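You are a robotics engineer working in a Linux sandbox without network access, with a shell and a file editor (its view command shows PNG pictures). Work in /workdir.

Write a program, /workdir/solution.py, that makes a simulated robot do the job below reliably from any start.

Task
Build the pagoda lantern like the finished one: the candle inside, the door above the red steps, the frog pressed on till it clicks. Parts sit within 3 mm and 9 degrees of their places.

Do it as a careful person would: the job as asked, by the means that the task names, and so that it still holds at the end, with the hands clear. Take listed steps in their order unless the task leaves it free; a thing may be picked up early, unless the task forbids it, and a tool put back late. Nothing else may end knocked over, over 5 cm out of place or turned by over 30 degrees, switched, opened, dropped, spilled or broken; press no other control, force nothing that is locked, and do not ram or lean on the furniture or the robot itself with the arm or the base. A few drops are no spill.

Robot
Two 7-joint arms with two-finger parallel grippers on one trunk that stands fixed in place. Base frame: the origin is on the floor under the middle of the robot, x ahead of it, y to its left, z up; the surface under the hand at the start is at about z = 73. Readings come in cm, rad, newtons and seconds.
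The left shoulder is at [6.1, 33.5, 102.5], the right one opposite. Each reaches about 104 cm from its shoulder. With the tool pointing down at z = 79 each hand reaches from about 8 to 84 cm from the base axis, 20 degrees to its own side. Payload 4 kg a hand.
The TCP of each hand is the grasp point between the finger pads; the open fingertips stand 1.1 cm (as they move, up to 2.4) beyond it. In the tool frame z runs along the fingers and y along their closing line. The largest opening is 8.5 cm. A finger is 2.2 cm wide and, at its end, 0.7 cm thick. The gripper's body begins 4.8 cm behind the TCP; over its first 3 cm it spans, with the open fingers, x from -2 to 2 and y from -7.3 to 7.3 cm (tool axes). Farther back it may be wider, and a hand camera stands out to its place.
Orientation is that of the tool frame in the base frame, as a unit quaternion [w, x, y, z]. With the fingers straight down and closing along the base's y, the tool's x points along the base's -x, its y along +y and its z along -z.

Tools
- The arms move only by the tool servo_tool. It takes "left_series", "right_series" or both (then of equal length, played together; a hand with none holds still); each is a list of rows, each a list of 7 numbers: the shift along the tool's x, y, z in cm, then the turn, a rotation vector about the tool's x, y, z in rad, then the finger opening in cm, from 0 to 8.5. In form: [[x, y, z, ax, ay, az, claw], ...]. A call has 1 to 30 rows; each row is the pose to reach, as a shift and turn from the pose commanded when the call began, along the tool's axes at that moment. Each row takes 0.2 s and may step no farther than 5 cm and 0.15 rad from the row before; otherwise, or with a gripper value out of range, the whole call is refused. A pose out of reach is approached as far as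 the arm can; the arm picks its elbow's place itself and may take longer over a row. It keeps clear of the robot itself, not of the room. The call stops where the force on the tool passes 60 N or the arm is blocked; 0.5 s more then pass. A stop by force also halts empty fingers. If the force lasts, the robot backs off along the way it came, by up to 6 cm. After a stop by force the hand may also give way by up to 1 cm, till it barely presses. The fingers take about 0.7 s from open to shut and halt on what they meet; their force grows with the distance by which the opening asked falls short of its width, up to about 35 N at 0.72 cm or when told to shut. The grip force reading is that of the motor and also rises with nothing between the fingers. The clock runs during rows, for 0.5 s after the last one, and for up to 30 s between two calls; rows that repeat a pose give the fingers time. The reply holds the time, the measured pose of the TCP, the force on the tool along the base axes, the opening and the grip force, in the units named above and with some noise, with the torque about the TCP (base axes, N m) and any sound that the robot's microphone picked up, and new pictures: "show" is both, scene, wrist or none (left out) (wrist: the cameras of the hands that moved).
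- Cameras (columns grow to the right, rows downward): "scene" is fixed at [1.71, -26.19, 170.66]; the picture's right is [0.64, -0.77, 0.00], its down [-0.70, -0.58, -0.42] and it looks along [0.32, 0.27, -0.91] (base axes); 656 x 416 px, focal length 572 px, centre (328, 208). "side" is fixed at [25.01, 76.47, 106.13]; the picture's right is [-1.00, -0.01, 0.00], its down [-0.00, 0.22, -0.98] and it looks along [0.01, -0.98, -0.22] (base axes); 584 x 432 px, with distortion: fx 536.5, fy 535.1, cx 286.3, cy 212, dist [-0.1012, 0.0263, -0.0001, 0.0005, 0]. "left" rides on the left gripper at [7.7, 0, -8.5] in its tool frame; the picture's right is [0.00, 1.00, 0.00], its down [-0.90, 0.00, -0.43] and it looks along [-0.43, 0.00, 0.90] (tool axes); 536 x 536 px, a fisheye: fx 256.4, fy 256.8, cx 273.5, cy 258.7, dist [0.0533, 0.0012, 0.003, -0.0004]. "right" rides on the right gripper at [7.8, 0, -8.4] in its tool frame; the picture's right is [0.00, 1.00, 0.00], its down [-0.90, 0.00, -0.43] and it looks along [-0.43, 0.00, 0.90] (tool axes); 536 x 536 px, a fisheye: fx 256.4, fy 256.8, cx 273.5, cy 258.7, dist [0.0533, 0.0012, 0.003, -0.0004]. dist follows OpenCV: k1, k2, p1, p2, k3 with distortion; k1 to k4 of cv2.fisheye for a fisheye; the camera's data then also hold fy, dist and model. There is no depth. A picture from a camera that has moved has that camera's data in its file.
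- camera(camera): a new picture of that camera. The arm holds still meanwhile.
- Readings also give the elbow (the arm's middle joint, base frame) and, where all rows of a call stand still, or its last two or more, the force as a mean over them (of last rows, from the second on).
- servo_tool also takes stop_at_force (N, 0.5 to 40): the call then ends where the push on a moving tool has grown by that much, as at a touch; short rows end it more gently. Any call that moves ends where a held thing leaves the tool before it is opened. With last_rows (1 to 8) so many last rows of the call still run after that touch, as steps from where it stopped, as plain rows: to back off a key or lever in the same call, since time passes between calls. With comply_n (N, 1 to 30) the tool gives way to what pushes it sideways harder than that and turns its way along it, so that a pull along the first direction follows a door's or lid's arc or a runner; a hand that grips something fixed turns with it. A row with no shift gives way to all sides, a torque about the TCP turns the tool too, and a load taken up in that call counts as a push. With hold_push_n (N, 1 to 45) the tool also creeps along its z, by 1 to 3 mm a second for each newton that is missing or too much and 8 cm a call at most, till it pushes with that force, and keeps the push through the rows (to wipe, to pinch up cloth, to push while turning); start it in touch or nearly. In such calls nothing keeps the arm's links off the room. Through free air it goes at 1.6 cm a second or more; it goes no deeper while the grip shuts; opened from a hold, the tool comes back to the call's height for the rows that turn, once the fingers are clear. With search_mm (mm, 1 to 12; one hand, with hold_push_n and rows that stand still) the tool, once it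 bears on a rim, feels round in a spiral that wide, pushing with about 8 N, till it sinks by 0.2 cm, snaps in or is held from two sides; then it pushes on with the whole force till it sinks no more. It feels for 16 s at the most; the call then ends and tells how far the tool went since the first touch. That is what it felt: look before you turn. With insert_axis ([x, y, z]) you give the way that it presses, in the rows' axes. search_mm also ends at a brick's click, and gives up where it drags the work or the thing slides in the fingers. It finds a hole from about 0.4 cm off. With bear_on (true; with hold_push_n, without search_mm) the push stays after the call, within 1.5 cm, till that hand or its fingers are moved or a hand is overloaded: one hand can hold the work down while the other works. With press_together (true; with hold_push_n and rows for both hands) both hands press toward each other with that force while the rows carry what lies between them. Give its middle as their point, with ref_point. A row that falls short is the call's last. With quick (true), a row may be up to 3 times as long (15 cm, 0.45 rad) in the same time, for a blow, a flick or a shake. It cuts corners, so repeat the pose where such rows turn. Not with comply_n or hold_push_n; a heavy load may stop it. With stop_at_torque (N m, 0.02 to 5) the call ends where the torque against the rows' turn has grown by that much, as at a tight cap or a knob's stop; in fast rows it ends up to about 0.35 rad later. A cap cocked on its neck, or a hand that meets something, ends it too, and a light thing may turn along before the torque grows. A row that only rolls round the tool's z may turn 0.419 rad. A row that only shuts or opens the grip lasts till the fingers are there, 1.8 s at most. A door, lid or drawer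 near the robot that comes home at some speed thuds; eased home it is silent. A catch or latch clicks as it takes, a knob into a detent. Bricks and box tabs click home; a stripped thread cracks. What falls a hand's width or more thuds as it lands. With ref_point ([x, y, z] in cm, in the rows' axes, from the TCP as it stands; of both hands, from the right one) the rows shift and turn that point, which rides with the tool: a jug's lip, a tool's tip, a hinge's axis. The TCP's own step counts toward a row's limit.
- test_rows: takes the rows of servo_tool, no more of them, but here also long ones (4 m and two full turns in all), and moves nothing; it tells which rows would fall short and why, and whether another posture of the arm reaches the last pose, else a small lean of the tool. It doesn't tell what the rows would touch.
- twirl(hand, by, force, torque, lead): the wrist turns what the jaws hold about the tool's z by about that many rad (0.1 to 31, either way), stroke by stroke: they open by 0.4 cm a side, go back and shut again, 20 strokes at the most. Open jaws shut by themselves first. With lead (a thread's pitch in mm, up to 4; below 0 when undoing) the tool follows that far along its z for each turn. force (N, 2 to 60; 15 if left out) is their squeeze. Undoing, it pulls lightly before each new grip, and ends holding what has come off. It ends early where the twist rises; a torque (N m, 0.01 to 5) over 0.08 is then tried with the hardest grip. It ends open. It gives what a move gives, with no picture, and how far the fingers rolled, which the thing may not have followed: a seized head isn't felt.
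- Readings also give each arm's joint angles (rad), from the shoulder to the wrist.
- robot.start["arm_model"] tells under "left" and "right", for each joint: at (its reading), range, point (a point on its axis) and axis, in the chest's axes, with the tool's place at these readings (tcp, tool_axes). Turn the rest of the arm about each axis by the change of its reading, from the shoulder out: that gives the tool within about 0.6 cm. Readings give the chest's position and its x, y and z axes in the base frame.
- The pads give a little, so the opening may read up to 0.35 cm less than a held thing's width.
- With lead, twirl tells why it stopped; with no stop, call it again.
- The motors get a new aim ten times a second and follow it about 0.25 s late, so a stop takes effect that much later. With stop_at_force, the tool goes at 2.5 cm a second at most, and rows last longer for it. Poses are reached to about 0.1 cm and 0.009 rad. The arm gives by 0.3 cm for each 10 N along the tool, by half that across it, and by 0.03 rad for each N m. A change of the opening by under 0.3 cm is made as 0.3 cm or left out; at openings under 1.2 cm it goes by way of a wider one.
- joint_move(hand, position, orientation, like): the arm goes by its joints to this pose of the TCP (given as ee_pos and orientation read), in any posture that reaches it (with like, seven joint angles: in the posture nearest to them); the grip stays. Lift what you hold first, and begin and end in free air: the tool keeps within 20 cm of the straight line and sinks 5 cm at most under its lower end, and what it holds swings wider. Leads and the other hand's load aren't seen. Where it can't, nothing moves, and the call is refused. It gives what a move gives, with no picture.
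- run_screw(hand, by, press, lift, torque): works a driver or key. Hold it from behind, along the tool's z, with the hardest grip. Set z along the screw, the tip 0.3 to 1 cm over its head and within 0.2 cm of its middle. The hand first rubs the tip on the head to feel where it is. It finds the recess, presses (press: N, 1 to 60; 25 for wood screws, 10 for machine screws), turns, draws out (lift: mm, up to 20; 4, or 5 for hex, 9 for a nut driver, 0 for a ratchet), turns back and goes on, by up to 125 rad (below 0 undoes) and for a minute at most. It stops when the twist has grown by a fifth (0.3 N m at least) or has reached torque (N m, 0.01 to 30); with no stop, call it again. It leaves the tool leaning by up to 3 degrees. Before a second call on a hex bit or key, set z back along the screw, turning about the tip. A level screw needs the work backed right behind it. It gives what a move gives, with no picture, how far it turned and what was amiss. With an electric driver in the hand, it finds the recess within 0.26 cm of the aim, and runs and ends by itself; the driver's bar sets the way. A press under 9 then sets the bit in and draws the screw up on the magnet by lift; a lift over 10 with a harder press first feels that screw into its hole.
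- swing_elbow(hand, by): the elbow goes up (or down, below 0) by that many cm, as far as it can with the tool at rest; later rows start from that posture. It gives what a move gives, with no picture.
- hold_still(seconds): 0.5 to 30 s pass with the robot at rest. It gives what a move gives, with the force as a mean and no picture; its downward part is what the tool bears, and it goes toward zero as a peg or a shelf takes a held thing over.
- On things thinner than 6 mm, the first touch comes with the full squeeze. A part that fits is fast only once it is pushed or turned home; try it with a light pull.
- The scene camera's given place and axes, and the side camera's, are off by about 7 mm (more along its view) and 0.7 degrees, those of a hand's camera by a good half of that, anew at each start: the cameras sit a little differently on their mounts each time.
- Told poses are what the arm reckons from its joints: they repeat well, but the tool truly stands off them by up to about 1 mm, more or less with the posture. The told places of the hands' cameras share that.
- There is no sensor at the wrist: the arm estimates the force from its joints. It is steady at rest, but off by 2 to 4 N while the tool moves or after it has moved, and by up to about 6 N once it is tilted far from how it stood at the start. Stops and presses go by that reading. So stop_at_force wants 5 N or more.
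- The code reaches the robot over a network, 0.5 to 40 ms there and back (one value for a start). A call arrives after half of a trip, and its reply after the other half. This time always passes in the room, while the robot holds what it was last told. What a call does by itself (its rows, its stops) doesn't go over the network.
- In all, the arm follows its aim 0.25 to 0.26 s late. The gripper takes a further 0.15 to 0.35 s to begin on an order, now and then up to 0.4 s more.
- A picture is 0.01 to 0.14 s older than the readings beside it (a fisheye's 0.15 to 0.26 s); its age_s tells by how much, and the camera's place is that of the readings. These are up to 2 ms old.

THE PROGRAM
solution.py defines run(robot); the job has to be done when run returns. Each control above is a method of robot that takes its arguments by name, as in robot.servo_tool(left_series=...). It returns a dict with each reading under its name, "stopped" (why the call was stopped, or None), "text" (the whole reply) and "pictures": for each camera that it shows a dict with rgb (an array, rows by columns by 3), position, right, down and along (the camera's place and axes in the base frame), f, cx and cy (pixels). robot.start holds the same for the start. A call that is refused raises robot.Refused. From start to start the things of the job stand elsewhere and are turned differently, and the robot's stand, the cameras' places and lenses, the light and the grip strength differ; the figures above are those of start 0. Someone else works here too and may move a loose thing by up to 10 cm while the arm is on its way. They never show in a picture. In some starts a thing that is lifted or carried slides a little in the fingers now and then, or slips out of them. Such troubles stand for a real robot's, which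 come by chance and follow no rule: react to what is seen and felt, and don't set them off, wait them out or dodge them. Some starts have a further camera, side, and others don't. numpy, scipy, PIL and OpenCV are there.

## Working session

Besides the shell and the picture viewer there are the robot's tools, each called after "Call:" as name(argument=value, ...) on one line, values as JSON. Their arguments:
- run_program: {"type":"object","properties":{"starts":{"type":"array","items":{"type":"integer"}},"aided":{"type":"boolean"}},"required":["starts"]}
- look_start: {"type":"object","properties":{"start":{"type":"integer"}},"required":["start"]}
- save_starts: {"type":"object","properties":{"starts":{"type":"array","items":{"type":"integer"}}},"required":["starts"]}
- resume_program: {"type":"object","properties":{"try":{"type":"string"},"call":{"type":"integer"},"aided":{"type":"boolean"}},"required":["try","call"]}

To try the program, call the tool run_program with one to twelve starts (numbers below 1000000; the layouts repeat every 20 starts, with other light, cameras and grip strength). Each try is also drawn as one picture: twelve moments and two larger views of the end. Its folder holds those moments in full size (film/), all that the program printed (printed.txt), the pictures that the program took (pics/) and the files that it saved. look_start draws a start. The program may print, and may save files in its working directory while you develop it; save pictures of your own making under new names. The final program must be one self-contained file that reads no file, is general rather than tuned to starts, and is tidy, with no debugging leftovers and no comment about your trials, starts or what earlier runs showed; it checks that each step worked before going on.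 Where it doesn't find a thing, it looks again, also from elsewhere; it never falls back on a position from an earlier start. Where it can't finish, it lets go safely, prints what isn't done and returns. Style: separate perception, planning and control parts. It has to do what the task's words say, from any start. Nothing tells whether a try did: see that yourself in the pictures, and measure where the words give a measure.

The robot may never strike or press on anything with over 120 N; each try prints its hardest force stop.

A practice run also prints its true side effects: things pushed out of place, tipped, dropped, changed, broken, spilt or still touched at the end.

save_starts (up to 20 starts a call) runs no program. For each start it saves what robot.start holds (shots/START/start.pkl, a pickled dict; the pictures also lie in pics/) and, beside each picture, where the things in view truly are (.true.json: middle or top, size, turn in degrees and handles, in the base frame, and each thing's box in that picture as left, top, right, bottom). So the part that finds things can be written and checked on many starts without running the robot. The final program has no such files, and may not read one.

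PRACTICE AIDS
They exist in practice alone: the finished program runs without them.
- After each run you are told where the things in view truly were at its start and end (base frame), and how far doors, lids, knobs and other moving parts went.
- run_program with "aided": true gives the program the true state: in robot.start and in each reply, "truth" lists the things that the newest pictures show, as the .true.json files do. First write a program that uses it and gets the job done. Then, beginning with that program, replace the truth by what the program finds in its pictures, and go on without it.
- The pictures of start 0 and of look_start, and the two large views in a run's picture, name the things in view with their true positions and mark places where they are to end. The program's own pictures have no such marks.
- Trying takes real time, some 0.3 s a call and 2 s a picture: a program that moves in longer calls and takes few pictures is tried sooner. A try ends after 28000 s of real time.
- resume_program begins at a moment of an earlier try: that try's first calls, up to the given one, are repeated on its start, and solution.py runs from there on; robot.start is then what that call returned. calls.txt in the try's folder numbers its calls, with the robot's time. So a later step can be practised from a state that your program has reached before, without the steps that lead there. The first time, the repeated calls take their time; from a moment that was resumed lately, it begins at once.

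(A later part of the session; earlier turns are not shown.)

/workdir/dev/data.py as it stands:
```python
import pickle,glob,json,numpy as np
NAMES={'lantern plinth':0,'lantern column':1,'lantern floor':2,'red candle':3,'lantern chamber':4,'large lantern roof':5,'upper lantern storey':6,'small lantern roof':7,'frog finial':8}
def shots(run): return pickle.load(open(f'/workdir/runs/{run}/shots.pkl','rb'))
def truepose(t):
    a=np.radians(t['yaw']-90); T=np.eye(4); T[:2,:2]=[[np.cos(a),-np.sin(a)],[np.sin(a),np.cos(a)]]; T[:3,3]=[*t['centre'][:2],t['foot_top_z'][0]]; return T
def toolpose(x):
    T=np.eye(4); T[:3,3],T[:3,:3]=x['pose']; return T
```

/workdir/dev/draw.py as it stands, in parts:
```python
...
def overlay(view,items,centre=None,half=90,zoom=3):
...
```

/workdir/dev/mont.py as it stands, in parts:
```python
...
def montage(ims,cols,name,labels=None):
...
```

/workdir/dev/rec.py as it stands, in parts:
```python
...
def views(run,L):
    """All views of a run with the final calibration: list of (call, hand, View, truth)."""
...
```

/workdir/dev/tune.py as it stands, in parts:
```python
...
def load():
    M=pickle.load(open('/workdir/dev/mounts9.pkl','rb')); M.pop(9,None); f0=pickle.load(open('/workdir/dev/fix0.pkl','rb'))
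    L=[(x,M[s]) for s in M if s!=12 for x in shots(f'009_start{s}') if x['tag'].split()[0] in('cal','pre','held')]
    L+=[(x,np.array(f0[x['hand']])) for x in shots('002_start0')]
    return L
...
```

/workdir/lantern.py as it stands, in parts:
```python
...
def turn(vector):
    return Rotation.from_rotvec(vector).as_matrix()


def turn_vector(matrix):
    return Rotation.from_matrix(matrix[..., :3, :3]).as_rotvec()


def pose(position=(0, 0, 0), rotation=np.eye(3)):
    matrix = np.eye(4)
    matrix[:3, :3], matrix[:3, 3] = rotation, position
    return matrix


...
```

```bash
cd /workdir; cat runs/010_start40/printed.txt | head -112 | cut -c1-150
```

```text
  9 survey 3 built 1 missing [] tipped []
 21 calib [0.28 0.03 0.42] [-0.12  0.15 -0.34] 3248
 21 survey 3 built 1 missing [] tipped []
 23   tower True [ 48.18 -18.  ] 69.1 err [-0.12 -0.    0.  ] 0 tilt 0
 23 plan column ('right', '', array([-8., -0.]), -13, 6.0)
 25   refine column True err [-0.05  0.09 -0.  ] 1 tilt 0
 29   hold moved [-0.01  0.06 -0.  ] [ 0.  -0.  -0.3] bias [ 0.03  0.   -0.08]
 31   slid True [-0.02  0.07  0.09] [ 0.1 -0.  -0.2] err [-0.11  0.16  0.11] 0 tilt 0
 31   tower True [ 48.39 -18.06] 69.2 err [ 0.09 -0.06  0.  ] 0 tilt 0
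 34   slid True [-0.02  0.01  0.03] [ 0.  -0.  -0.2] err [-0.09  0.11  0.06] 0 tilt 0
 34   tower True [ 48.25 -17.99] 69.4 err [-0.05  0.01  0.  ] 0 tilt 0
 38   push 5 True gap 0.81 [ 0.9 -1.2 -0.8] 
 39   push 8 True gap 0.06 [-0.7 -0.2  1.2] 
 42   tower True [ 48.32 -18.07] 69.4 err [-0.08 -0.07  0.  ] 0 tilt 0
 42 The column is in place.
 42 plan floor ('right', '', array([4., 0.]), -25, 7.6)
 44   refine floor True err [-0.01  0.01 -0.  ] 0 tilt 0
 54   hold moved [-0.06  0.01 -0.  ] [-0.   0.   0.1] bias [ 0.03 -0.   -0.05]
 56   slid True [ 0.   -0.05 -0.03] [-0.1  0.1 -0.1] err [-0.06  0.01  0.05] 0 tilt 0
 56   tower True [ 48.39 -18.1 ] 69.5 err [-0.01 -0.1   0.  ] 1 tilt 0
 60   slid True [-0.01 -0.03 -0.  ] [-0.1 -0.  -0.2] err [-0.09  0.03  0.06] 0 tilt 1
 60   tower True [ 48.38 -18.08] 69.2 err [-0.02 -0.08  0.  ] 0 tilt 0
 62   push 5 True gap 0.02 [1.3 0.3 1.1] 
 65   tower True [ 48.33 -18.09] 69.2 err [-0.07 -0.09  0.  ] 0 tilt 0
 65 The floor is in place.
 65 plan candle ('right', '', array([-0., -0.]), 9, 4.9)
 67   refine candle True err [-0.03  0.07 -0.  ] 0 tilt 0
 74   hold moved [-0.06 -0.   -0.  ] [ 0. -0. -0.] bias [ 0.01 -0.   -0.02]
 76   slid True [ 0.03  0.04 -0.02] [ 0. -0.  0.] err [-0.09  0.05 -0.02] 0 tilt 0
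 76   tower True [ 48.34 -18.06] 69.4 err [-0.06 -0.06  0.  ] 0 tilt 0
 80   slid True [ 0.03  0.05 -0.  ] [ 0. -0.  0.] err [-0.03  0.05  0.06] 0 tilt 0
 80   tower True [ 48.35 -18.04] 69.2 err [-0.05 -0.04  0.  ] 0 tilt 0
 82   push 5 True gap 0.01 [ 0.7 -0.4  1.1] 
 85   tower True [ 48.3  -18.03] 69.3 err [-0.1  -0.03  0.  ] 0 tilt 0
 85 The candle is in place.
 87   refine chamber True err [-0.12 -0.05 -0.  ] 0 tilt 0
 87   face chamber False err [-0.12 -0.05 -0.  ] 0 tilt 0
 89   refine chamber True err [-0.09 -0.06 -0.  ] 0 tilt 0
 89   face chamber True err [-0.09 -0.06 -0.  ] 0 tilt 0
 89 plan chamber ('right', '', array([-38.,  -0.]), 18, 7.2)
 91   refine chamber True err [-0.12 -0.03 -0.  ] 0 tilt 0
 98   hold moved [ 0.02 -0.01 -0.  ] [-0.  -0.   0.1] bias [-0.   -0.04 -0.06]
100   slid True [ 0.02  0.03 -0.03] [-0.   0.1 -0. ] err [-0.12  0.07  0.02] 0 tilt 0
100   tower True [ 48.34 -18.1 ] 69.4 err [-0.06 -0.1   0.  ] 0 tilt 0
104   slid True [ 0.    0.01 -0.  ] [-0.1 -0.  -0.1] err [-0.12 -0.    0.01] 0 tilt 0
104   tower True [ 48.36 -18.09] 69.4 err [-0.04 -0.09  0.  ] 0 tilt 0
106   push 5 True gap -0.00 [ 0.  -1.5  1.1] 
109   tower True [ 48.32 -18.08] 69.4 err [-0.08 -0.08  0.  ] 0 tilt 0
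109 The chamber is in place.
109 plan large roof ('right', '', array([1., 0.]), -21, 5.8)
111   refine large roof False err [ 3.83 -5.14 -0.  ] 0 tilt 0
111 Setback: things round the large roof are no longer in their places
119 survey 3 built 5 missing [] tipped []
119 plan large roof ('right', '', array([1., 0.]), -22, 5.8)
121   refine large roof True err [-0.09  0.03 -0.  ] 0 tilt 0
128   hold moved [-0.02  0.03 -0.  ] [0. 0. 0.] bias [ 0.01  0.   -0.04]
130   slid True [-0.01 -0.05  0.01] [-0.   0.2 -0.1] err [-0.13  0.02  0.12] 0 tilt 0
130   tower True [ 48.37 -18.11] 69.4 err [-0.03 -0.11  0.  ] 0 tilt 0
135   slid True [ 0.   -0.06 -0.02] [-0.   0.2 -0.1] err [-0.1  -0.04  0.11] 0 tilt 0
135   tower True [ 48.34 -18.11] 69.1 err [-0.06 -0.11  0.  ] 0 tilt 0
137   push 5 True gap -0.01 [ 0.2 -0.2 -1.8] 
140   tower True [ 48.33 -18.11] 69.2 err [-0.07 -0.11  0.  ] 0 tilt 0
140 The large roof is in place.
140 plan storey ('right', '', array([-35.,  -0.]), 14, 5.0)
142   refine storey True err [-0.03 -0.01 -0.  ] 0 tilt 0
150   hold moved [-0.06  0.1  -0.  ] [-0.   0.  -0.3] bias [-0.01 -0.07 -0.13]
153   slid True [ 0.02 -0.02 -0.01] [-0.  -0.  -0.1] err [-0.1   0.02  0.01] 0 tilt 0
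153   tower True [ 48.39 -18.12] 69.2 err [-0.01 -0.12  0.  ] 0 tilt 0
157   slid True [ 0.03  0.   -0.08] [-0.  -0.  -0.1] err [-0.12  0.02 -0.12] 0 tilt 0
157   tower True [ 48.34 -18.07] 69.2 err [-0.06 -0.07  0.  ] 0 tilt 0
159   push 5 True gap -0.03 [ 1.  -0.3  1.8] 
162   tower True [ 48.35 -18.14] 69.2 err [-0.05 -0.14  0.  ] 0 tilt 0
162 The storey is in place.
162 plan small roof ('right', '', array([-5.,  0.]), -16, 4.6)
164   refine small roof True err [-0.05  0.01 -0.  ] 1 tilt 0
169   hold moved [-0.03  0.01 -0.  ] [-0.  -0.  -0.2] bias [ 0.    0.   -0.01]
171   slid True [ 0.01 -0.02 -0.02] [-0.  0.  0.] err [-0.06  0.06 -0.02] 0 tilt 0
171   tower True [ 48.38 -18.09] 69.3 err [-0.02 -0.09  0.  ] 0 tilt 0
178   slid True [-0.   -0.02 -0.02] [-0.  0.  0.] err [-0.11  0.01  0.01] 0 tilt 0
178   tower True [ 48.37 -18.11] 69.2 err [-0.03 -0.11  0.  ] 0 tilt 0
180   push 5 True gap 0.02 [ 1.8 -0.4  1.2] 
183   tower True [ 48.33 -18.12] 69.1 err [-0.07 -0.12  0.  ] 0 tilt 0
183 The small roof is in place.
185   refine frog True err [-0.07  0.04 -0.  ] -92 tilt 0
185   face frog False err [-0.07  0.04 -0.  ] 1 tilt 0
187   refine frog True err [-0.05  0.03  0.  ] 1 tilt 0
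187   face frog True err [-0.05  0.03  0.  ] 1 tilt 0
187 plan frog ('right', '', array([33.,  0.]), -24, 5.16)
189   refine frog True err [-0.03 -0.02  0.  ] 1 tilt 0
193   hold moved [0.01 0.03 0.  ] [-0.  0.  0.] bias [-0.02  0.03  0.08]
196   slid True [-0.01  0.   -0.03] [-0.   0.  -5.7] err [-0.13  0.05 -0.05] -6 tilt 0
196   tower True [ 48.42 -18.11] 69.2 err [ 0.02 -0.11  0.  ] 0 tilt 0
199   slid True [-0.06  0.02  0.01] [-0.1  0.  -4.6] err [-0.12 -0.01 -0.  ] -4 tilt 0
199   tower True [ 48.38 -18.1 ] 69.2 err [-0.02 -0.1   0.  ] 0 tilt 0
201   push 5 True gap 0.12 [ 0.6 -1.2  1.7] 
202   push 7 True gap 0.12 [ 0.1 -1.   1.2] 
203   push 7 True gap 0.12 [ 0.3 -1.3  1.5] 
204   push 7 True gap 0.12 [ 0.1 -1.4  1.5] 
205   push 7 True gap 0.12 [-0.4 -0.9  1.4] 
206   push 7 True gap 0.12 [ 0.  -0.8  2.2] 
207   push 7 True gap 0.12 [ 0.9 -1.3  2.6] 
210   tower True [ 48.43 -18.05] 69.2 err [ 0.03 -0.05  0.  ] 0 tilt 0
210 The frog is in place.
210 Setback: the frog has not clicked
218 survey 3 built 9 missing [] tipped []
218 Setback: the frog has not clicked
225 survey 3 built 9 missing [] tipped []
225 Setback: the frog has not clicked
232 survey 3 built 9 missing [] tipped []
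232 Setback: the frog has not clicked
239 survey 3 built 9 missing [] tipped []
239 Setback: the frog has not clicked
```

```bash
cd /workdir; cat runs/010_start47/printed.txt | head -80 | cut -c1-150
```

```text
  9 survey 3 built 1 missing [] tipped []
 21 calib [-0.17 -0.15  0.66] [-0.11  0.12 -0.05] 2427
 21 survey 3 built 1 missing [] tipped []
 23   tower True [56.12 -4.21] -131.4 err [ 0.02 -0.01  0.  ] 0 tilt 0
 23 plan column ('right', '', array([-12.,   0.]), -29, 6.0)
 25   refine column True err [ 0.11 -0.06  0.  ] 0 tilt 0
 29   hold moved [-0.01  0.07 -0.  ] [-0.   0.  -0.2] bias [-0.   -0.   -0.01]
 31   slid True [-0.3   0.14  0.11] [0.1 0.1 0.2] err [-0.29 -0.12  0.15] 0 tilt 1
 31   tower True [56.13 -4.17] -131.6 err [0.03 0.03 0.  ] -1 tilt 0
 36   slid True [-0.29  0.07  0.09] [0.  0.1 0.1] err [-0.18 -0.24  0.11] 0 tilt 1
 36   tower True [56.15 -4.18] -131.7 err [0.05 0.02 0.  ] -1 tilt 0
 39   push 5 True gap 1.03 [-2.5 -2.9 -0.2] 
 40   push 8 True gap 0.10 [-1.8 -1.3  2.4] 
 43   tower True [56.27 -3.98] -132.0 err [-0.03  0.02  0.  ] 0 tilt 0
 43 The column is in place.
 43 plan floor ('right', '', array([-63.,   0.]), 21, 7.6)
 45   refine floor True err [ 0.02 -0.08  0.  ] 0 tilt 0
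 50   hold moved [0.   0.03 0.  ] [-0.   0.  -0.1] bias [0.   0.04 0.07]
 52   slid True [-0.05  0.03 -0.44] [-0.  -0.1 -0.2] err [-0.07 -0.07  0.03] 0 tilt 1
 52   tower True [56.31 -4.01] -131.8 err [ 0.01 -0.01  0.  ] 0 tilt 0
 55   slid True [-0.01  0.02 -0.42] [-0.  -0.1 -0.2] err [ 0.01 -0.07  0.  ] 0 tilt 0
 55   tower True [56.3  -3.94] -131.9 err [0.   0.06 0.  ] 0 tilt 0
 57   push 5 True gap 0.17 [-1.2 -0.7 -2.8] 
 60   tower True [56.33 -3.96] -131.9 err [0.03 0.04 0.  ] 0 tilt 0
 60 The floor is in place.
 60 plan candle ('right', '', array([-30.,  -0.]), -12, 4.9)
 62   refine candle True err [ 0.06 -0.06  0.  ] 0 tilt 0
 71   hold moved [ 0.03 -0.02  0.  ] [0. 0. 0.] bias [-0.06  0.03  0.1 ]
 73   slid True [-0.04 -0.    0.  ] [-0.  0.  0.] err [ 0.06 -0.15 -0.04] 0 tilt 0
 73   tower True [56.4  -4.01] -132.0 err [ 0.1  -0.01  0.  ] 0 tilt 0
 76   slid True [-0.05  0.06  0.01] [-0.  0. -0.] err [ 0.08 -0.05  0.01] 0 tilt 0
 76   tower True [56.35 -3.95] -131.9 err [0.05 0.05 0.  ] 0 tilt 0
 78   push 5 True gap 0.02 [-1.   0.3  0.6] 
 81   tower True [56.33 -3.95] -131.9 err [0.03 0.05 0.  ] 0 tilt 0
 81 The candle is in place.
 83   refine chamber True err [ 0.05 -0.09  0.  ] -180 tilt 0
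 83   face chamber True err [ 0.05 -0.09  0.  ] 0 tilt 0
 83 plan chamber ('right', '', array([-35.,   0.]), -7, 7.2)
 85   refine chamber True err [ 0.01 -0.09  0.  ] 1 tilt 0
 95   hold moved [0.07 0.02 0.  ] [-0.   0.   0.2] bias [ 0.   -0.03  0.07]
 97   slid True [-0.03 -0.01  0.04] [ 0.  -0.1  0.1] err [ 0.02 -0.06 -0.01] 0 tilt 0
 97   tower True [56.32 -3.98] -131.6 err [0.02 0.02 0.  ] 0 tilt 0
103   slid True [-0.   -0.02  0.04] [ 0. -0. -0.] err [ 0.04 -0.07 -0.  ] 0 tilt 0
103   tower True [56.3  -3.96] -131.7 err [0.   0.04 0.  ] 0 tilt 0
108   push 5 True gap 0.03 [-0.4  0.1  1.4] 
111   tower True [56.34 -3.9 ] -131.5 err [0.04 0.1  0.  ] 0 tilt 0
111 The chamber is in place.
111 plan large roof ('right', '', array([-6.,  0.]), -36, 5.8)
113   refine large roof True err [-0.04 -0.08  0.  ] 0 tilt 0
119   hold moved [-0.   -0.02  0.  ] [-0.  -0.  -0.1] bias [-0.03  0.    0.12]
121   slid True [ 0.    0.06 -0.01] [ 0.   0.2 -0. ] err [ 0.   -0.07  0.06] 0 tilt 0
121   tower True [56.4  -4.05] -131.4 err [ 0.1  -0.05  0.  ] 1 tilt 0
127   slid True [-0.    0.09  0.02] [-0.   0.2 -0.1] err [ 0.01 -0.03  0.02] 0 tilt 0
127   tower True [56.32 -3.96] -131.4 err [0.02 0.04 0.  ] 1 tilt 0
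130   push 5 True gap 0.02 [-1.9  0.5 -1.9] 
133   tower True [56.3  -3.97] -131.1 err [0.   0.03 0.  ] 1 tilt 0
133 The large roof is in place.
133 plan storey ('left', '', array([301.,  -8.]), 18, 5.0)
148 calib [ 0.   -0.3   0.07] [ 0.06 -0.12 -0.01] 573
148 plan storey ('left', '', array([301.,  -8.]), 18, 5.0)
152   refine storey True err [-0.11 -0.05 -0.  ] 1 tilt 0
158   hold moved [-0.12 -0.05 -0.  ] [-0.   0.   0.1] bias [-0.   -0.07 -0.08]
161   slid True [-0.01 -0.02 -0.16] [-0.   0.   0.1] err [ 0.04 -0.12  0.1 ] 0 tilt 3
161   tower True [56.39 -4.1 ] -130.8 err [ 0.09 -0.1   0.  ] 1 tilt 0
168   slid True [-0.02 -0.03 -0.15] [-0.   0.   0.1] err [-0.01 -0.1   0.02] 0 tilt 3
168   tower True [56.33 -4.01] -130.9 err [ 0.03 -0.01  0.  ] 1 tilt 0
170   push 5 True gap 0.10 [ 0.8 -0.3 -0.5] 
173   tower True [56.35 -4.01] -130.7 err [ 0.05 -0.01  0.  ] 1 tilt 0
173 The storey is in place.
173 plan small roof ('right', '', array([-3.,  0.]), -38, 4.6)
177   refine small roof True err [ 0.06 -0.06  0.  ] 0 tilt 0
185   hold moved [-0.   -0.01  0.  ] [ 0.   0.  -0.5] bias [-0.04 -0.    0.16]
187   slid True [-0.02 -0.04  0.  ] [-0.1  0.  -0.1] err [ 0.05 -0.04  0.08] 0 tilt 0
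187   tower True [56.35 -3.96] -131.0 err [0.05 0.04 0.  ] 1 tilt 0
191   slid True [-0.01 -0.02  0.01] [-0.   0.  -0.2] err [-0.02 -0.09  0.01] 0 tilt 0
191   tower True [56.34 -3.99] -131.1 err [0.04 0.01 0.  ] 1 tilt 0
193   push 5 True gap 0.06 [ 0.7 -1.9 -0.3] 
196   tower True [56.36 -4.01] -131.2 err [ 0.06 -0.01  0.  ] 1 tilt 0
196 The small roof is in place.
198   refine frog True err [-0.03 -0.09 -0.  ] 29 tilt 0
```

View /workdir/runs/010_start47/film.png

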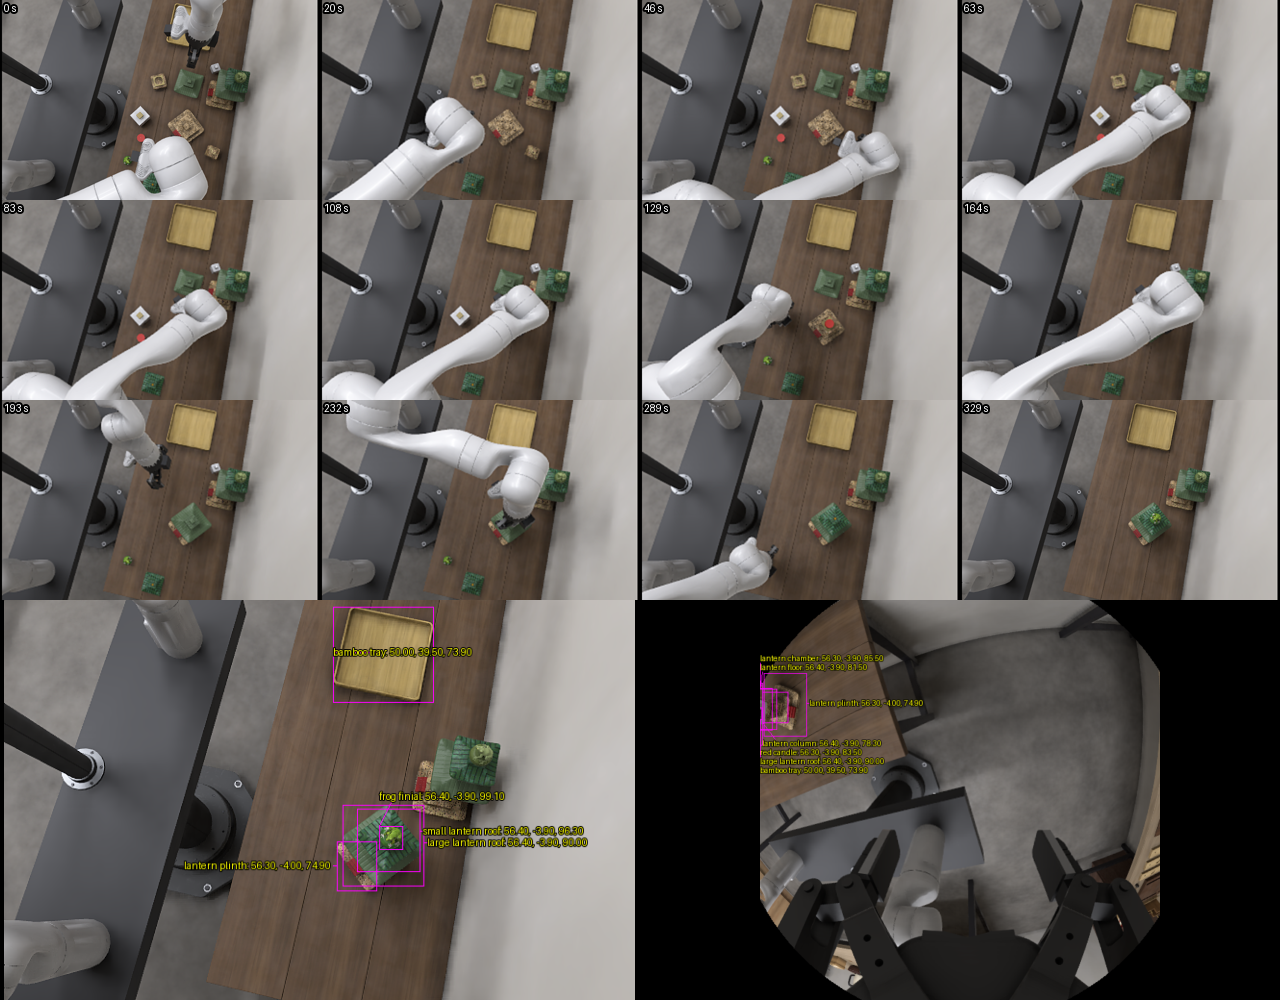

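```bash
cd /workdir; cat > t.py <<'P'
import sys; sys.path[:0]=['/workdir/dev','/workdir']
import lantern as L, rec, pickle, numpy as np
np.set_printoptions(precision=3,suppress=True,linewidth=200)
log=pickle.load(open('runs/010_start47/log.pkl','rb'))
def T(r,h='right'): return L.pose(r[h+'_ee_pos'],L.Rotation.from_quat(np.roll(r[h+'_orientation'],-1)).as_matrix())
last=log[0][2]
for i,(n,a,r) in enumerate(log):
    if n=='servo_tool':
        if 86<=i<=108 or 203<=i<=222:
            row=a['right_series'][-1]; goal=T(last)@L.pose(row[:3],L.turn(row[3:6])); e=np.linalg.inv(goal)@T(r)
            print(i,len(a['right_series']),a.get('stop_at_force'),np.array(row[:3]),np.array(row[3:6]),'err',e[:3,3],L.turn_vector(e),r['right_ft_force'])
        last=r
P
python t.py
```

```text
86 2 None [ 0.033 -0.011  1.017] [ 0.002 -0.001 -0.002] err [ 0.063 -0.045  0.053] [-0.002  0.001  0.002] [1.0, -0.6, -0.2]
87 2 None [-0.063  0.045 -0.053] [ 0.002 -0.001 -0.002] err [-0.002  0.036 -0.057] [-0.002  0.001  0.002] [-2.3, -0.4, -1.0]
88 2 None [ 0.002 -0.036  0.057] [ 0.002 -0.001 -0.002] err [-0.016  0.07   0.023] [ 0.005 -0.006  0.002] [-1.5, 1.1, 0.8]
89 2 None [ 0.016 -0.07  -0.023] [-0.005  0.006 -0.002] err [-0.086 -0.016  0.033] [-0.002  0.001 -0.006] [-2.7, -0.6, -0.4]
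90 5 7 [0.083 0.007 4.967] [ 0.002 -0.001  0.006] err [ 0.09  -0.076  0.003] [ 0.006  0.005 -0.002] [-1.0, 0.5, 1.1]
91 2 7 [-0.091  0.076 -0.004] [-0.006 -0.005  0.002] err [-0.016  0.07   0.033] [-0.001 -0.002  0.007] [-0.4, -0.5, -0.3]
92 2 7 [ 0.015 -0.07  -0.033] [ 0.001  0.002 -0.007] err [ 0.039  0.008 -0.087] [-0.002  0.001 -0.002] [0.0, -0.5, -1.1]
93 2 7 [-0.039 -0.008  0.087] [ 0.002 -0.001  0.002] err [-0.053 -0.038  0.033] [-0.002  0.001 -0.002] [-0.6, 0.2, 0.4]
94 1 None [0 0 0] [0 0 0] err [-0.003  0.014  0.   ] [ 0.002 -0.001 -0.   ] [0.7, -1.1, 1.0]
96 15 None [-15.27  10.89 -13.3 ] [ 0.    -0.     0.133] err [-0.012 -0.06   0.05 ] [-0.004  0.001  0.003] [-2.3, -0.5, -1.5]
98 2 None [-0.011 -0.006  0.491] [ 0.004 -0.001 -0.006] err [-0.025 -0.005 -0.061] [ 0.006 -0.001 -0.001] [-2.3, -0.9, -1.4]
99 2 None [0.025 0.005 0.061] [-0.006  0.001  0.001] err [0.065 0.036 0.049] [-0.001 -0.004 -0.001] [-2.5, 0.4, -2.2]
100 2 None [-0.065 -0.036 -0.049] [0.001 0.004 0.001] err [-0.023 -0.047  0.029] [-0.001  0.008 -0.   ] [-1.4, -1.2, -2.2]
101 3 7 [0.005 0.046 1.971] [ 0.001 -0.008  0.   ] err [-0.006  0.032 -0.071] [-0.001 -0.004 -0.   ] [0.1, -0.2, -1.7]
102 2 7 [ 0.006 -0.032  0.071] [0.001 0.004 0.   ] err [ 0.007  0.047 -0.001] [-0.001 -0.004 -0.   ] [0.2, -0.1, -1.7]
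104 2 None [ 0.013 -0.014 -0.003] [0.001 0.004 0.001] err [ 0.048 -0.067  0.033] [ 0.005  0.002 -0.001] [0.1, 1.0, -0.5]
105 2 None [-0.048  0.067 -0.033] [-0.005 -0.002  0.001] err [-0.056  0.026 -0.047] [-0.001  0.008 -0.001] [-1.3, 2.7, -1.3]
106 2 None [ 0.056 -0.026  0.048] [ 0.001 -0.008  0.001] err [-0.046 -0.037  0.053] [-0.001 -0.004 -0.001] [-1.2, -0.3, -1.7]
107 2 None [ 0.045  0.037 -0.053] [0.001 0.004 0.001] err [ 0.049  0.039 -0.027] [-0.001 -0.004 -0.001] [-1.4, -1.0, -1.5]
108 11 5 [-0.04  -0.042  2.328] [0.001 0.004 0.001] err [ 0.026  0.073 -0.827] [-0.    -0.     0.008] [-0.4, 0.1, 1.4]
203 2 None [ 0.04  -0.071  0.932] [-0.001  0.002  0.002] err [ 0.073 -0.019 -0.022] [ 0.001 -0.002 -0.005] [-0.8, 0.4, -1.2]
204 2 None [-0.073  0.019  0.022] [-0.001  0.002  0.005] err [-0.016  0.027 -0.052] [-0.005  0.003  0.004] [-0.4, -1.1, -1.5]
205 2 None [ 0.015 -0.027  0.052] [ 0.005 -0.003 -0.004] err [-0.088 -0.025  0.078] [0.007 0.004 0.003] [-0.3, -1.4, 0.1]
206 2 None [ 0.089  0.024 -0.078] [-0.007 -0.004 -0.003] err [ 0.055 -0.032 -0.062] [ 0.001 -0.002 -0.005] [-0.3, 1.0, 0.2]
207 5 7 [-0.043  0.04   5.062] [-0.001  0.002  0.005] err [ 0.055 -0.01   0.028] [-0.003  0.005  0.004] [-0.3, -1.4, -0.8]
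208 2 7 [-0.055  0.01  -0.028] [ 0.003 -0.005 -0.004] err [-0.064  0.086  0.008] [-0.005 -0.003 -0.002] [-1.3, -1.0, 0.1]
209 2 7 [ 0.064 -0.086 -0.008] [0.005 0.003 0.002] err [ 0.077 -0.055  0.038] [ 0.008 -0.002 -0.002] [-2.0, -0.5, -0.2]
210 2 7 [-0.077  0.055 -0.038] [-0.008  0.002  0.002] err [-0.007  0.022 -0.082] [-0.004 -0.001  0.006] [-1.3, 1.3, -0.3]
211 1 None [0 0 0] [0 0 0] err [0. 0. 0.] [ 0. -0. -0.] [-0.8, 1.2, -0.1]
213 20 None [ -9.117  25.149 -28.382] [ 0.005 -0.004  1.806] err [0.026 0.018 0.11 ] [ 0.005 -0.001 -0.003] [-0.1, -1.4, 0.7]
214 1 None [-0.026 -0.019 -0.11 ] [-0.005  0.001  0.003] err [ 0.062  0.013 -0.08 ] [-0.006  0.005  0.003] [-0.8, 0.1, -1.2]
216 2 None [-0.126 -0.107  0.563] [ 0.006 -0.005 -0.003] err [-0.095 -0.023  0.006] [-0.002 -0.004 -0.005] [0.9, 0.4, -0.7]
217 2 None [ 0.095  0.023 -0.006] [0.002 0.004 0.005] err [-0.007  0.046  0.006] [0.004 0.001 0.003] [-1.7, -0.3, -1.2]
218 3 7 [ 0.007 -0.037  1.994] [-0.004 -0.001 -0.003] err [ 0.041 -0.05  -0.004] [ 0.002 -0.003 -0.003] [-0.7, -1.1, -0.1]
219 2 7 [-0.041  0.05   0.004] [-0.002  0.003  0.003] err [ 0.04  -0.036  0.026] [ 0.002 -0.003 -0.003] [-0.7, -1.0, -0.2]
221 2 None [-0.026 -0.009  0.049] [-0.002  0.003 -0.018] err [-0.081  0.1   -0.049] [-0.003  0.003  0.003] [0.0, -0.4, 0.6]
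222 2 None [ 0.08  -0.1    0.049] [ 0.003 -0.003 -0.003] err [ 0.016 -0.034 -0.029] [-0.003  0.003  0.003] [-0.3, -0.1, 0.7]
```

```bash
cd /workdir; cat > t2.py <<'P'
import sys; sys.path[:0]=['/workdir/dev','/workdir']
import lantern as L, rec, pickle, numpy as np
from data import *; from draw import overlay; from mont import montage
ims=[]
for run,ids in (('010_start47',(29,31,36,50,52,55)),):
    V=rec.views(run,L)
    for i in ids:
        k=L.COLUMN if i<45 else L.FLOOR
        v=V[i]; P=truepose(v.truth['lantern column' if i<45 else 'lantern floor']); ims.append(overlay(v,[(k.shape,P)],half=100,zoom=2))
montage(ims,3,'pics/m.png')
P
python t2.py
```

```text
(no output)
```

View /workdir/pics/m.png

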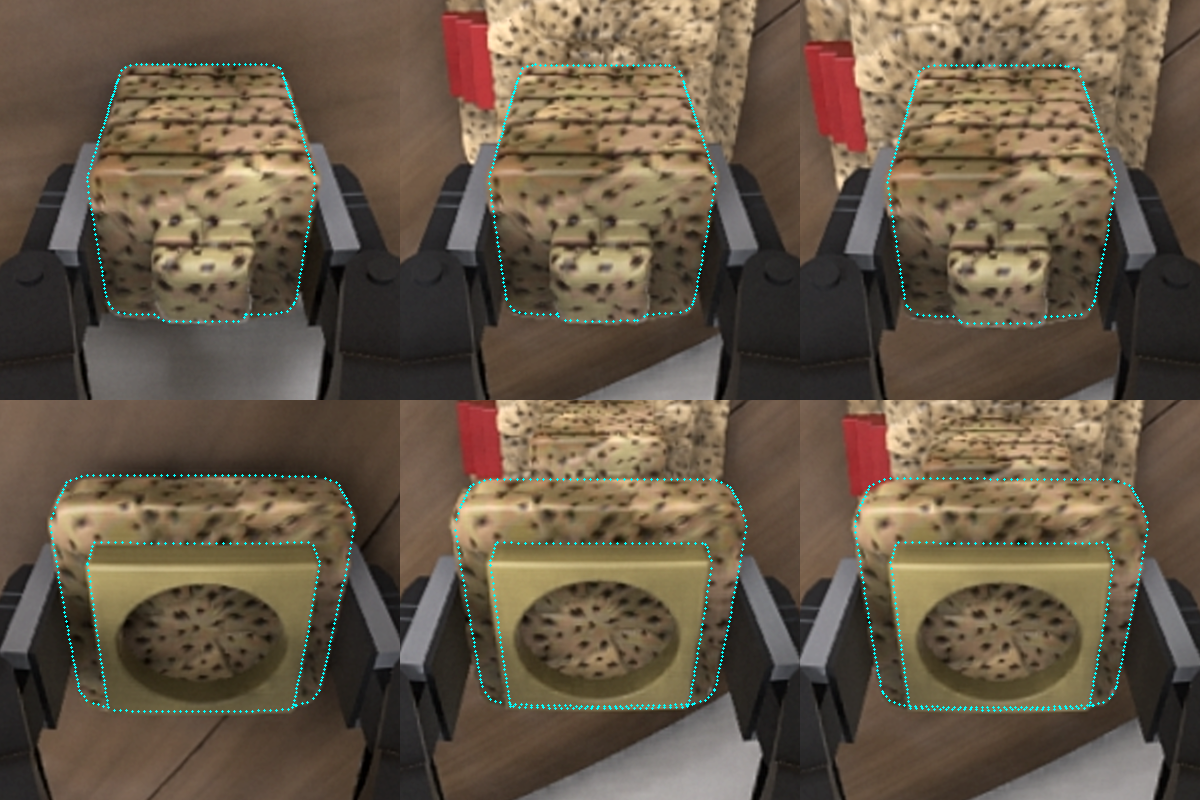

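```bash
cd /workdir; cat > t.py <<'P'
import sys; sys.path[:0]=['/workdir/dev','/workdir']
import lantern as L, rec, pickle, numpy as np
np.set_printoptions(precision=3,suppress=True,linewidth=200)
log=pickle.load(open('runs/010_start47/log.pkl','rb'))
def T(r,h='right'): return L.pose(r[h+'_ee_pos'],L.Rotation.from_quat(np.roll(r[h+'_orientation'],-1)).as_matrix())
last=log[0][2]; C=T(last); E=[]
for i,(n,a,r) in enumerate(log):
    if n=='servo_tool':
        if 'right_series' in a:
            row=a['right_series'][-1]; C=C@L.pose(row[:3],L.turn(row[3:6]))
            if r['stopped']: C=T(r)
            if 44<=i<=57 or 84<=i<=108: print(i,len(a['right_series']),r['right_ee_pos'],r['right_orientation'],r['right_joint angles'],'meas-cmd',(T(r)-C)[:3,3],L.turn_vector(T(r)@np.linalg.inv(C)))
        last=r
P
python t.py; python - <<'P'
import pickle
log=pickle.load(open('/workdir/runs/010_start47/log.pkl','rb'))
for i in (97,103,111): p=log[i][2]['pictures']['right']; print(p['position'],p['right'],p['along'],p['age_s'])
print(log[108][2]['text'][:700])
P
```

```text
44 10 [41.4, 11.84, 81.44] [-0.002, 0.523, 0.852, 0.001] [0.595, 0.934, -0.602, 1.326, 0.552, 1.045, 0.759] meas-cmd [-0.034  0.017  0.081] [ 0.003  0.003 -0.001]
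46 2 [41.48, 11.65, 80.34] [-0.002, 0.523, 0.852, 0.001] [0.593, 0.946, -0.595, 1.34, 0.559, 1.021, 0.756] meas-cmd [ 0.023 -0.052  0.073] [0.007 0.005 0.002]
47 2 [41.43, 11.77, 80.35] [0.002, 0.523, 0.852, -0.002] [0.602, 0.949, -0.592, 1.33, 0.56, 1.033, 0.752] meas-cmd [ 0.033 -0.005  0.076] [0.002 0.004 0.006]
48 5 [41.39, 11.69, 75.35] [0.001, 0.527, 0.85, 0.003] [0.604, 1.021, -0.574, 1.37, 0.62, 0.927, 0.7] meas-cmd [-0.016 -0.029  0.078] [ 0.006 -0.001  0.   ]
49 1 [41.41, 11.69, 75.36] [0.001, 0.527, 0.85, 0.004] [0.604, 1.019, -0.574, 1.372, 0.62, 0.923, 0.698] meas-cmd [ 0.004 -0.029  0.088] [ 0.008 -0.002  0.   ]
51 14 [56.34, -3.98, 86.33] [-0.003, 0.36, 0.933, -0.003] [0.178, 0.932, -0.742, 1.22, 0.613, 1.22, 1.485] meas-cmd [ 0.027 -0.055 -0.027] [ 0.002  0.004 -0.   ]
53 2 [56.43, -4.02, 86.3] [0.001, 0.356, 0.934, 0.0] [0.175, 0.927, -0.742, 1.23, 0.62, 1.208, 1.489] meas-cmd [ 0.055 -0.046 -0.028] [-0.    -0.     0.001]
54 3 [56.37, -4.03, 84.28] [-0.002, 0.356, 0.935, 0.003] [0.171, 0.949, -0.733, 1.257, 0.628, 1.161, 1.48] meas-cmd [ 0.025 -0.048 -0.048] [ 0.005 -0.001  0.003]
56 2 [56.36, -3.99, 84.28] [-0.002, 0.359, 0.933, -0.001] [0.178, 0.953, -0.728, 1.246, 0.627, 1.171, 1.475] meas-cmd [ 0.026 -0.045 -0.047] [ 0.002  0.001 -0.001]
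57 11 [56.36, -3.98, 82.95] [-0.002, 0.359, 0.933, -0.001] [0.18, 0.969, -0.719, 1.258, 0.635, 1.145, 1.468] meas-cmd [0. 0. 0.] [ 0. -0.  0.]
84 13 [37.64, -4.3, 83.05] [0.0, 0.297, 0.955, 0.001] [0.267, 0.688, -0.703, 1.861, 0.597, 0.815, 1.255] meas-cmd [ 0.005 -0.044  0.023] [-0.     0.001  0.002]
86 2 [37.53, -4.29, 81.98] [0.0, 0.297, 0.955, 0.001] [0.281, 0.703, -0.686, 1.873, 0.616, 0.787, 1.237] meas-cmd [-0.074 -0.047 -0.03 ] [0.001 0.    0.   ]
87 2 [37.63, -4.26, 82.09] [0.0, 0.297, 0.955, 0.001] [0.278, 0.703, -0.688, 1.869, 0.614, 0.791, 1.241] meas-cmd [-0.051 -0.018  0.028] [ 0.003 -0.001 -0.002]
88 2 [37.66, -4.24, 82.01] [0.002, 0.297, 0.955, -0.003] [0.288, 0.705, -0.682, 1.866, 0.618, 0.798, 1.234] meas-cmd [0.001 0.03  0.004] [-0.004 -0.003 -0.004]
89 2 [37.67, -4.35, 82.0] [0.0, 0.293, 0.956, 0.001] [0.276, 0.705, -0.689, 1.873, 0.618, 0.789, 1.248] meas-cmd [ 0.063 -0.031 -0.028] [-0.002 -0.003  0.002]
90 5 [37.49, -4.3, 77.03] [-0.003, 0.295, 0.955, -0.002] [0.333, 0.792, -0.606, 1.901, 0.696, 0.677, 1.178] meas-cmd [-0.039 -0.051 -0.032] [-0.004  0.004  0.004]
91 2 [37.66, -4.24, 77.0] [0.001, 0.299, 0.954, 0.0] [0.339, 0.789, -0.597, 1.902, 0.702, 0.668, 1.164] meas-cmd [ 0.013 -0.002 -0.065] [-0.004  0.002 -0.003]
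92 2 [37.58, -4.26, 77.12] [0.0, 0.295, 0.956, 0.001] [0.337, 0.787, -0.6, 1.906, 0.702, 0.668, 1.169] meas-cmd [-0.014  0.027  0.022] [-0.002  0.001 -0.001]
93 2 [37.63, -4.35, 77.0] [0.0, 0.295, 0.956, 0.001] [0.335, 0.789, -0.599, 1.908, 0.705, 0.665, 1.169] meas-cmd [ 0.008 -0.035 -0.011] [-0.     0.001  0.002]
94 1 [37.64, -4.34, 77.0] [0.0, 0.295, 0.956, 0.0] [0.335, 0.789, -0.599, 1.906, 0.703, 0.668, 1.171] meas-cmd [ 0.018 -0.025 -0.011] [-0.002  0.001  0.002]
96 15 [56.36, -4.0, 90.25] [0.0, 0.359, 0.933, 0.002] [0.202, 0.86, -0.684, 1.18, 0.524, 1.267, 1.548] meas-cmd [ 0.002 -0.013 -0.084] [ 0.001 -0.    -0.001]
98 2 [56.38, -4.03, 89.82] [-0.001, 0.356, 0.935, -0.003] [0.206, 0.869, -0.681, 1.178, 0.527, 1.271, 1.552] meas-cmd [ 0.018 -0.032 -0.023] [-0.004  0.003 -0.   ]
99 2 [56.34, -3.94, 89.71] [0.002, 0.356, 0.935, 0.0] [0.206, 0.866, -0.679, 1.19, 0.531, 1.255, 1.545] meas-cmd [-0.007  0.037 -0.072] [-0.006 -0.001  0.   ]
100 2 [56.35, -4.06, 89.73] [-0.004, 0.356, 0.934, 0.002] [0.199, 0.869, -0.684, 1.182, 0.524, 1.264, 1.555] meas-cmd [-0.021 -0.013 -0.101] [0.    0.004 0.001]
101 3 [56.39, -3.99, 87.83] [0.002, 0.356, 0.934, 0.0] [0.206, 0.885, -0.668, 1.215, 0.543, 1.213, 1.536] meas-cmd [-0.005  0.007 -0.03 ] [-0.002  0.     0.001]
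102 2 [56.39, -3.97, 87.76] [0.002, 0.356, 0.934, 0.0] [0.206, 0.885, -0.668, 1.216, 0.543, 1.211, 1.536] meas-cmd [ 0.021  0.047 -0.029] [-0.004 -0.004  0.001]
104 2 [56.29, -3.99, 87.73] [-0.002, 0.356, 0.934, -0.002] [0.208, 0.89, -0.67, 1.208, 0.539, 1.222, 1.539] meas-cmd [-0.06   0.029 -0.062] [-0.006  0.001  0.001]
105 2 [56.43, -3.99, 87.81] [-0.004, 0.356, 0.935, 0.002] [0.201, 0.892, -0.674, 1.204, 0.534, 1.222, 1.546] meas-cmd [-0.001  0.011 -0.014] [-0.     0.006  0.003]
106 2 [56.38, -4.03, 87.71] [0.002, 0.356, 0.935, 0.0] [0.206, 0.887, -0.668, 1.216, 0.543, 1.211, 1.536] meas-cmd [ 0.008 -0.048 -0.067] [-0.002  0.002  0.004]
107 2 [56.36, -3.91, 87.79] [0.002, 0.356, 0.935, 0.0] [0.208, 0.887, -0.668, 1.215, 0.541, 1.213, 1.534] meas-cmd [-0.002  0.014 -0.039] [-0.004 -0.002  0.005]
108 11 [56.4, -3.9, 86.29] [0.0, 0.36, 0.933, 0.0] [0.209, 0.904, -0.66, 1.229, 0.546, 1.183, 1.524] meas-cmd [0. 0. 0.] [0. 0. 0.]
[50.71  1.09 98.71] [0.669  0.7433 0.0024] [ 0.3202 -0.2852 -0.9034] 0.228
[50.66  1.1  96.18] [0.6649 0.7469 0.0018] [ 0.3249 -0.287  -0.9011] 0.228
[ 50.74   1.16 101.79] [0.6708 0.7416 0.0009] [ 0.3195 -0.288  -0.9027] 0.208
t: 144.6
left_ee_pos: [29.97, 50.03, 109.92]
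left_orientation: [0.0, -0.455, 0.891, -0.001]
left_ft_force: [0.8, -0.1, 0.1]
left_torque: [-0.1, 0.11, -0.07]
left_grip_width: 8.52
left_grip_force: 0.0
left_joint angles: [-0.901, -0.038, -0.264, 1.724, -0.012, 1.454, 2.836]
left_elbow: [4.5, 32.0, 144.5]
right_ee_pos: [56.4, -3.9, 86.29]
right_orientation: [0.0, 0.36, 0.933, 0.0]
right_ft_force: [-0.4, 0.1, 1.4]
right_torque: [0.14, -0.23, 0.27]
right_grip_width: 5.36
right_grip_force: 29.5
right_joint angles: [0.209, 0.904, -0.66, 1.229, 0.546, 1.183, 1.524]
right_elbow: [38.32, -26.79, 128.81]
right joints allow a turn about the tool's z of: [5.411, -1.745]
chest position: [-0.0, -0.01, 102.
```

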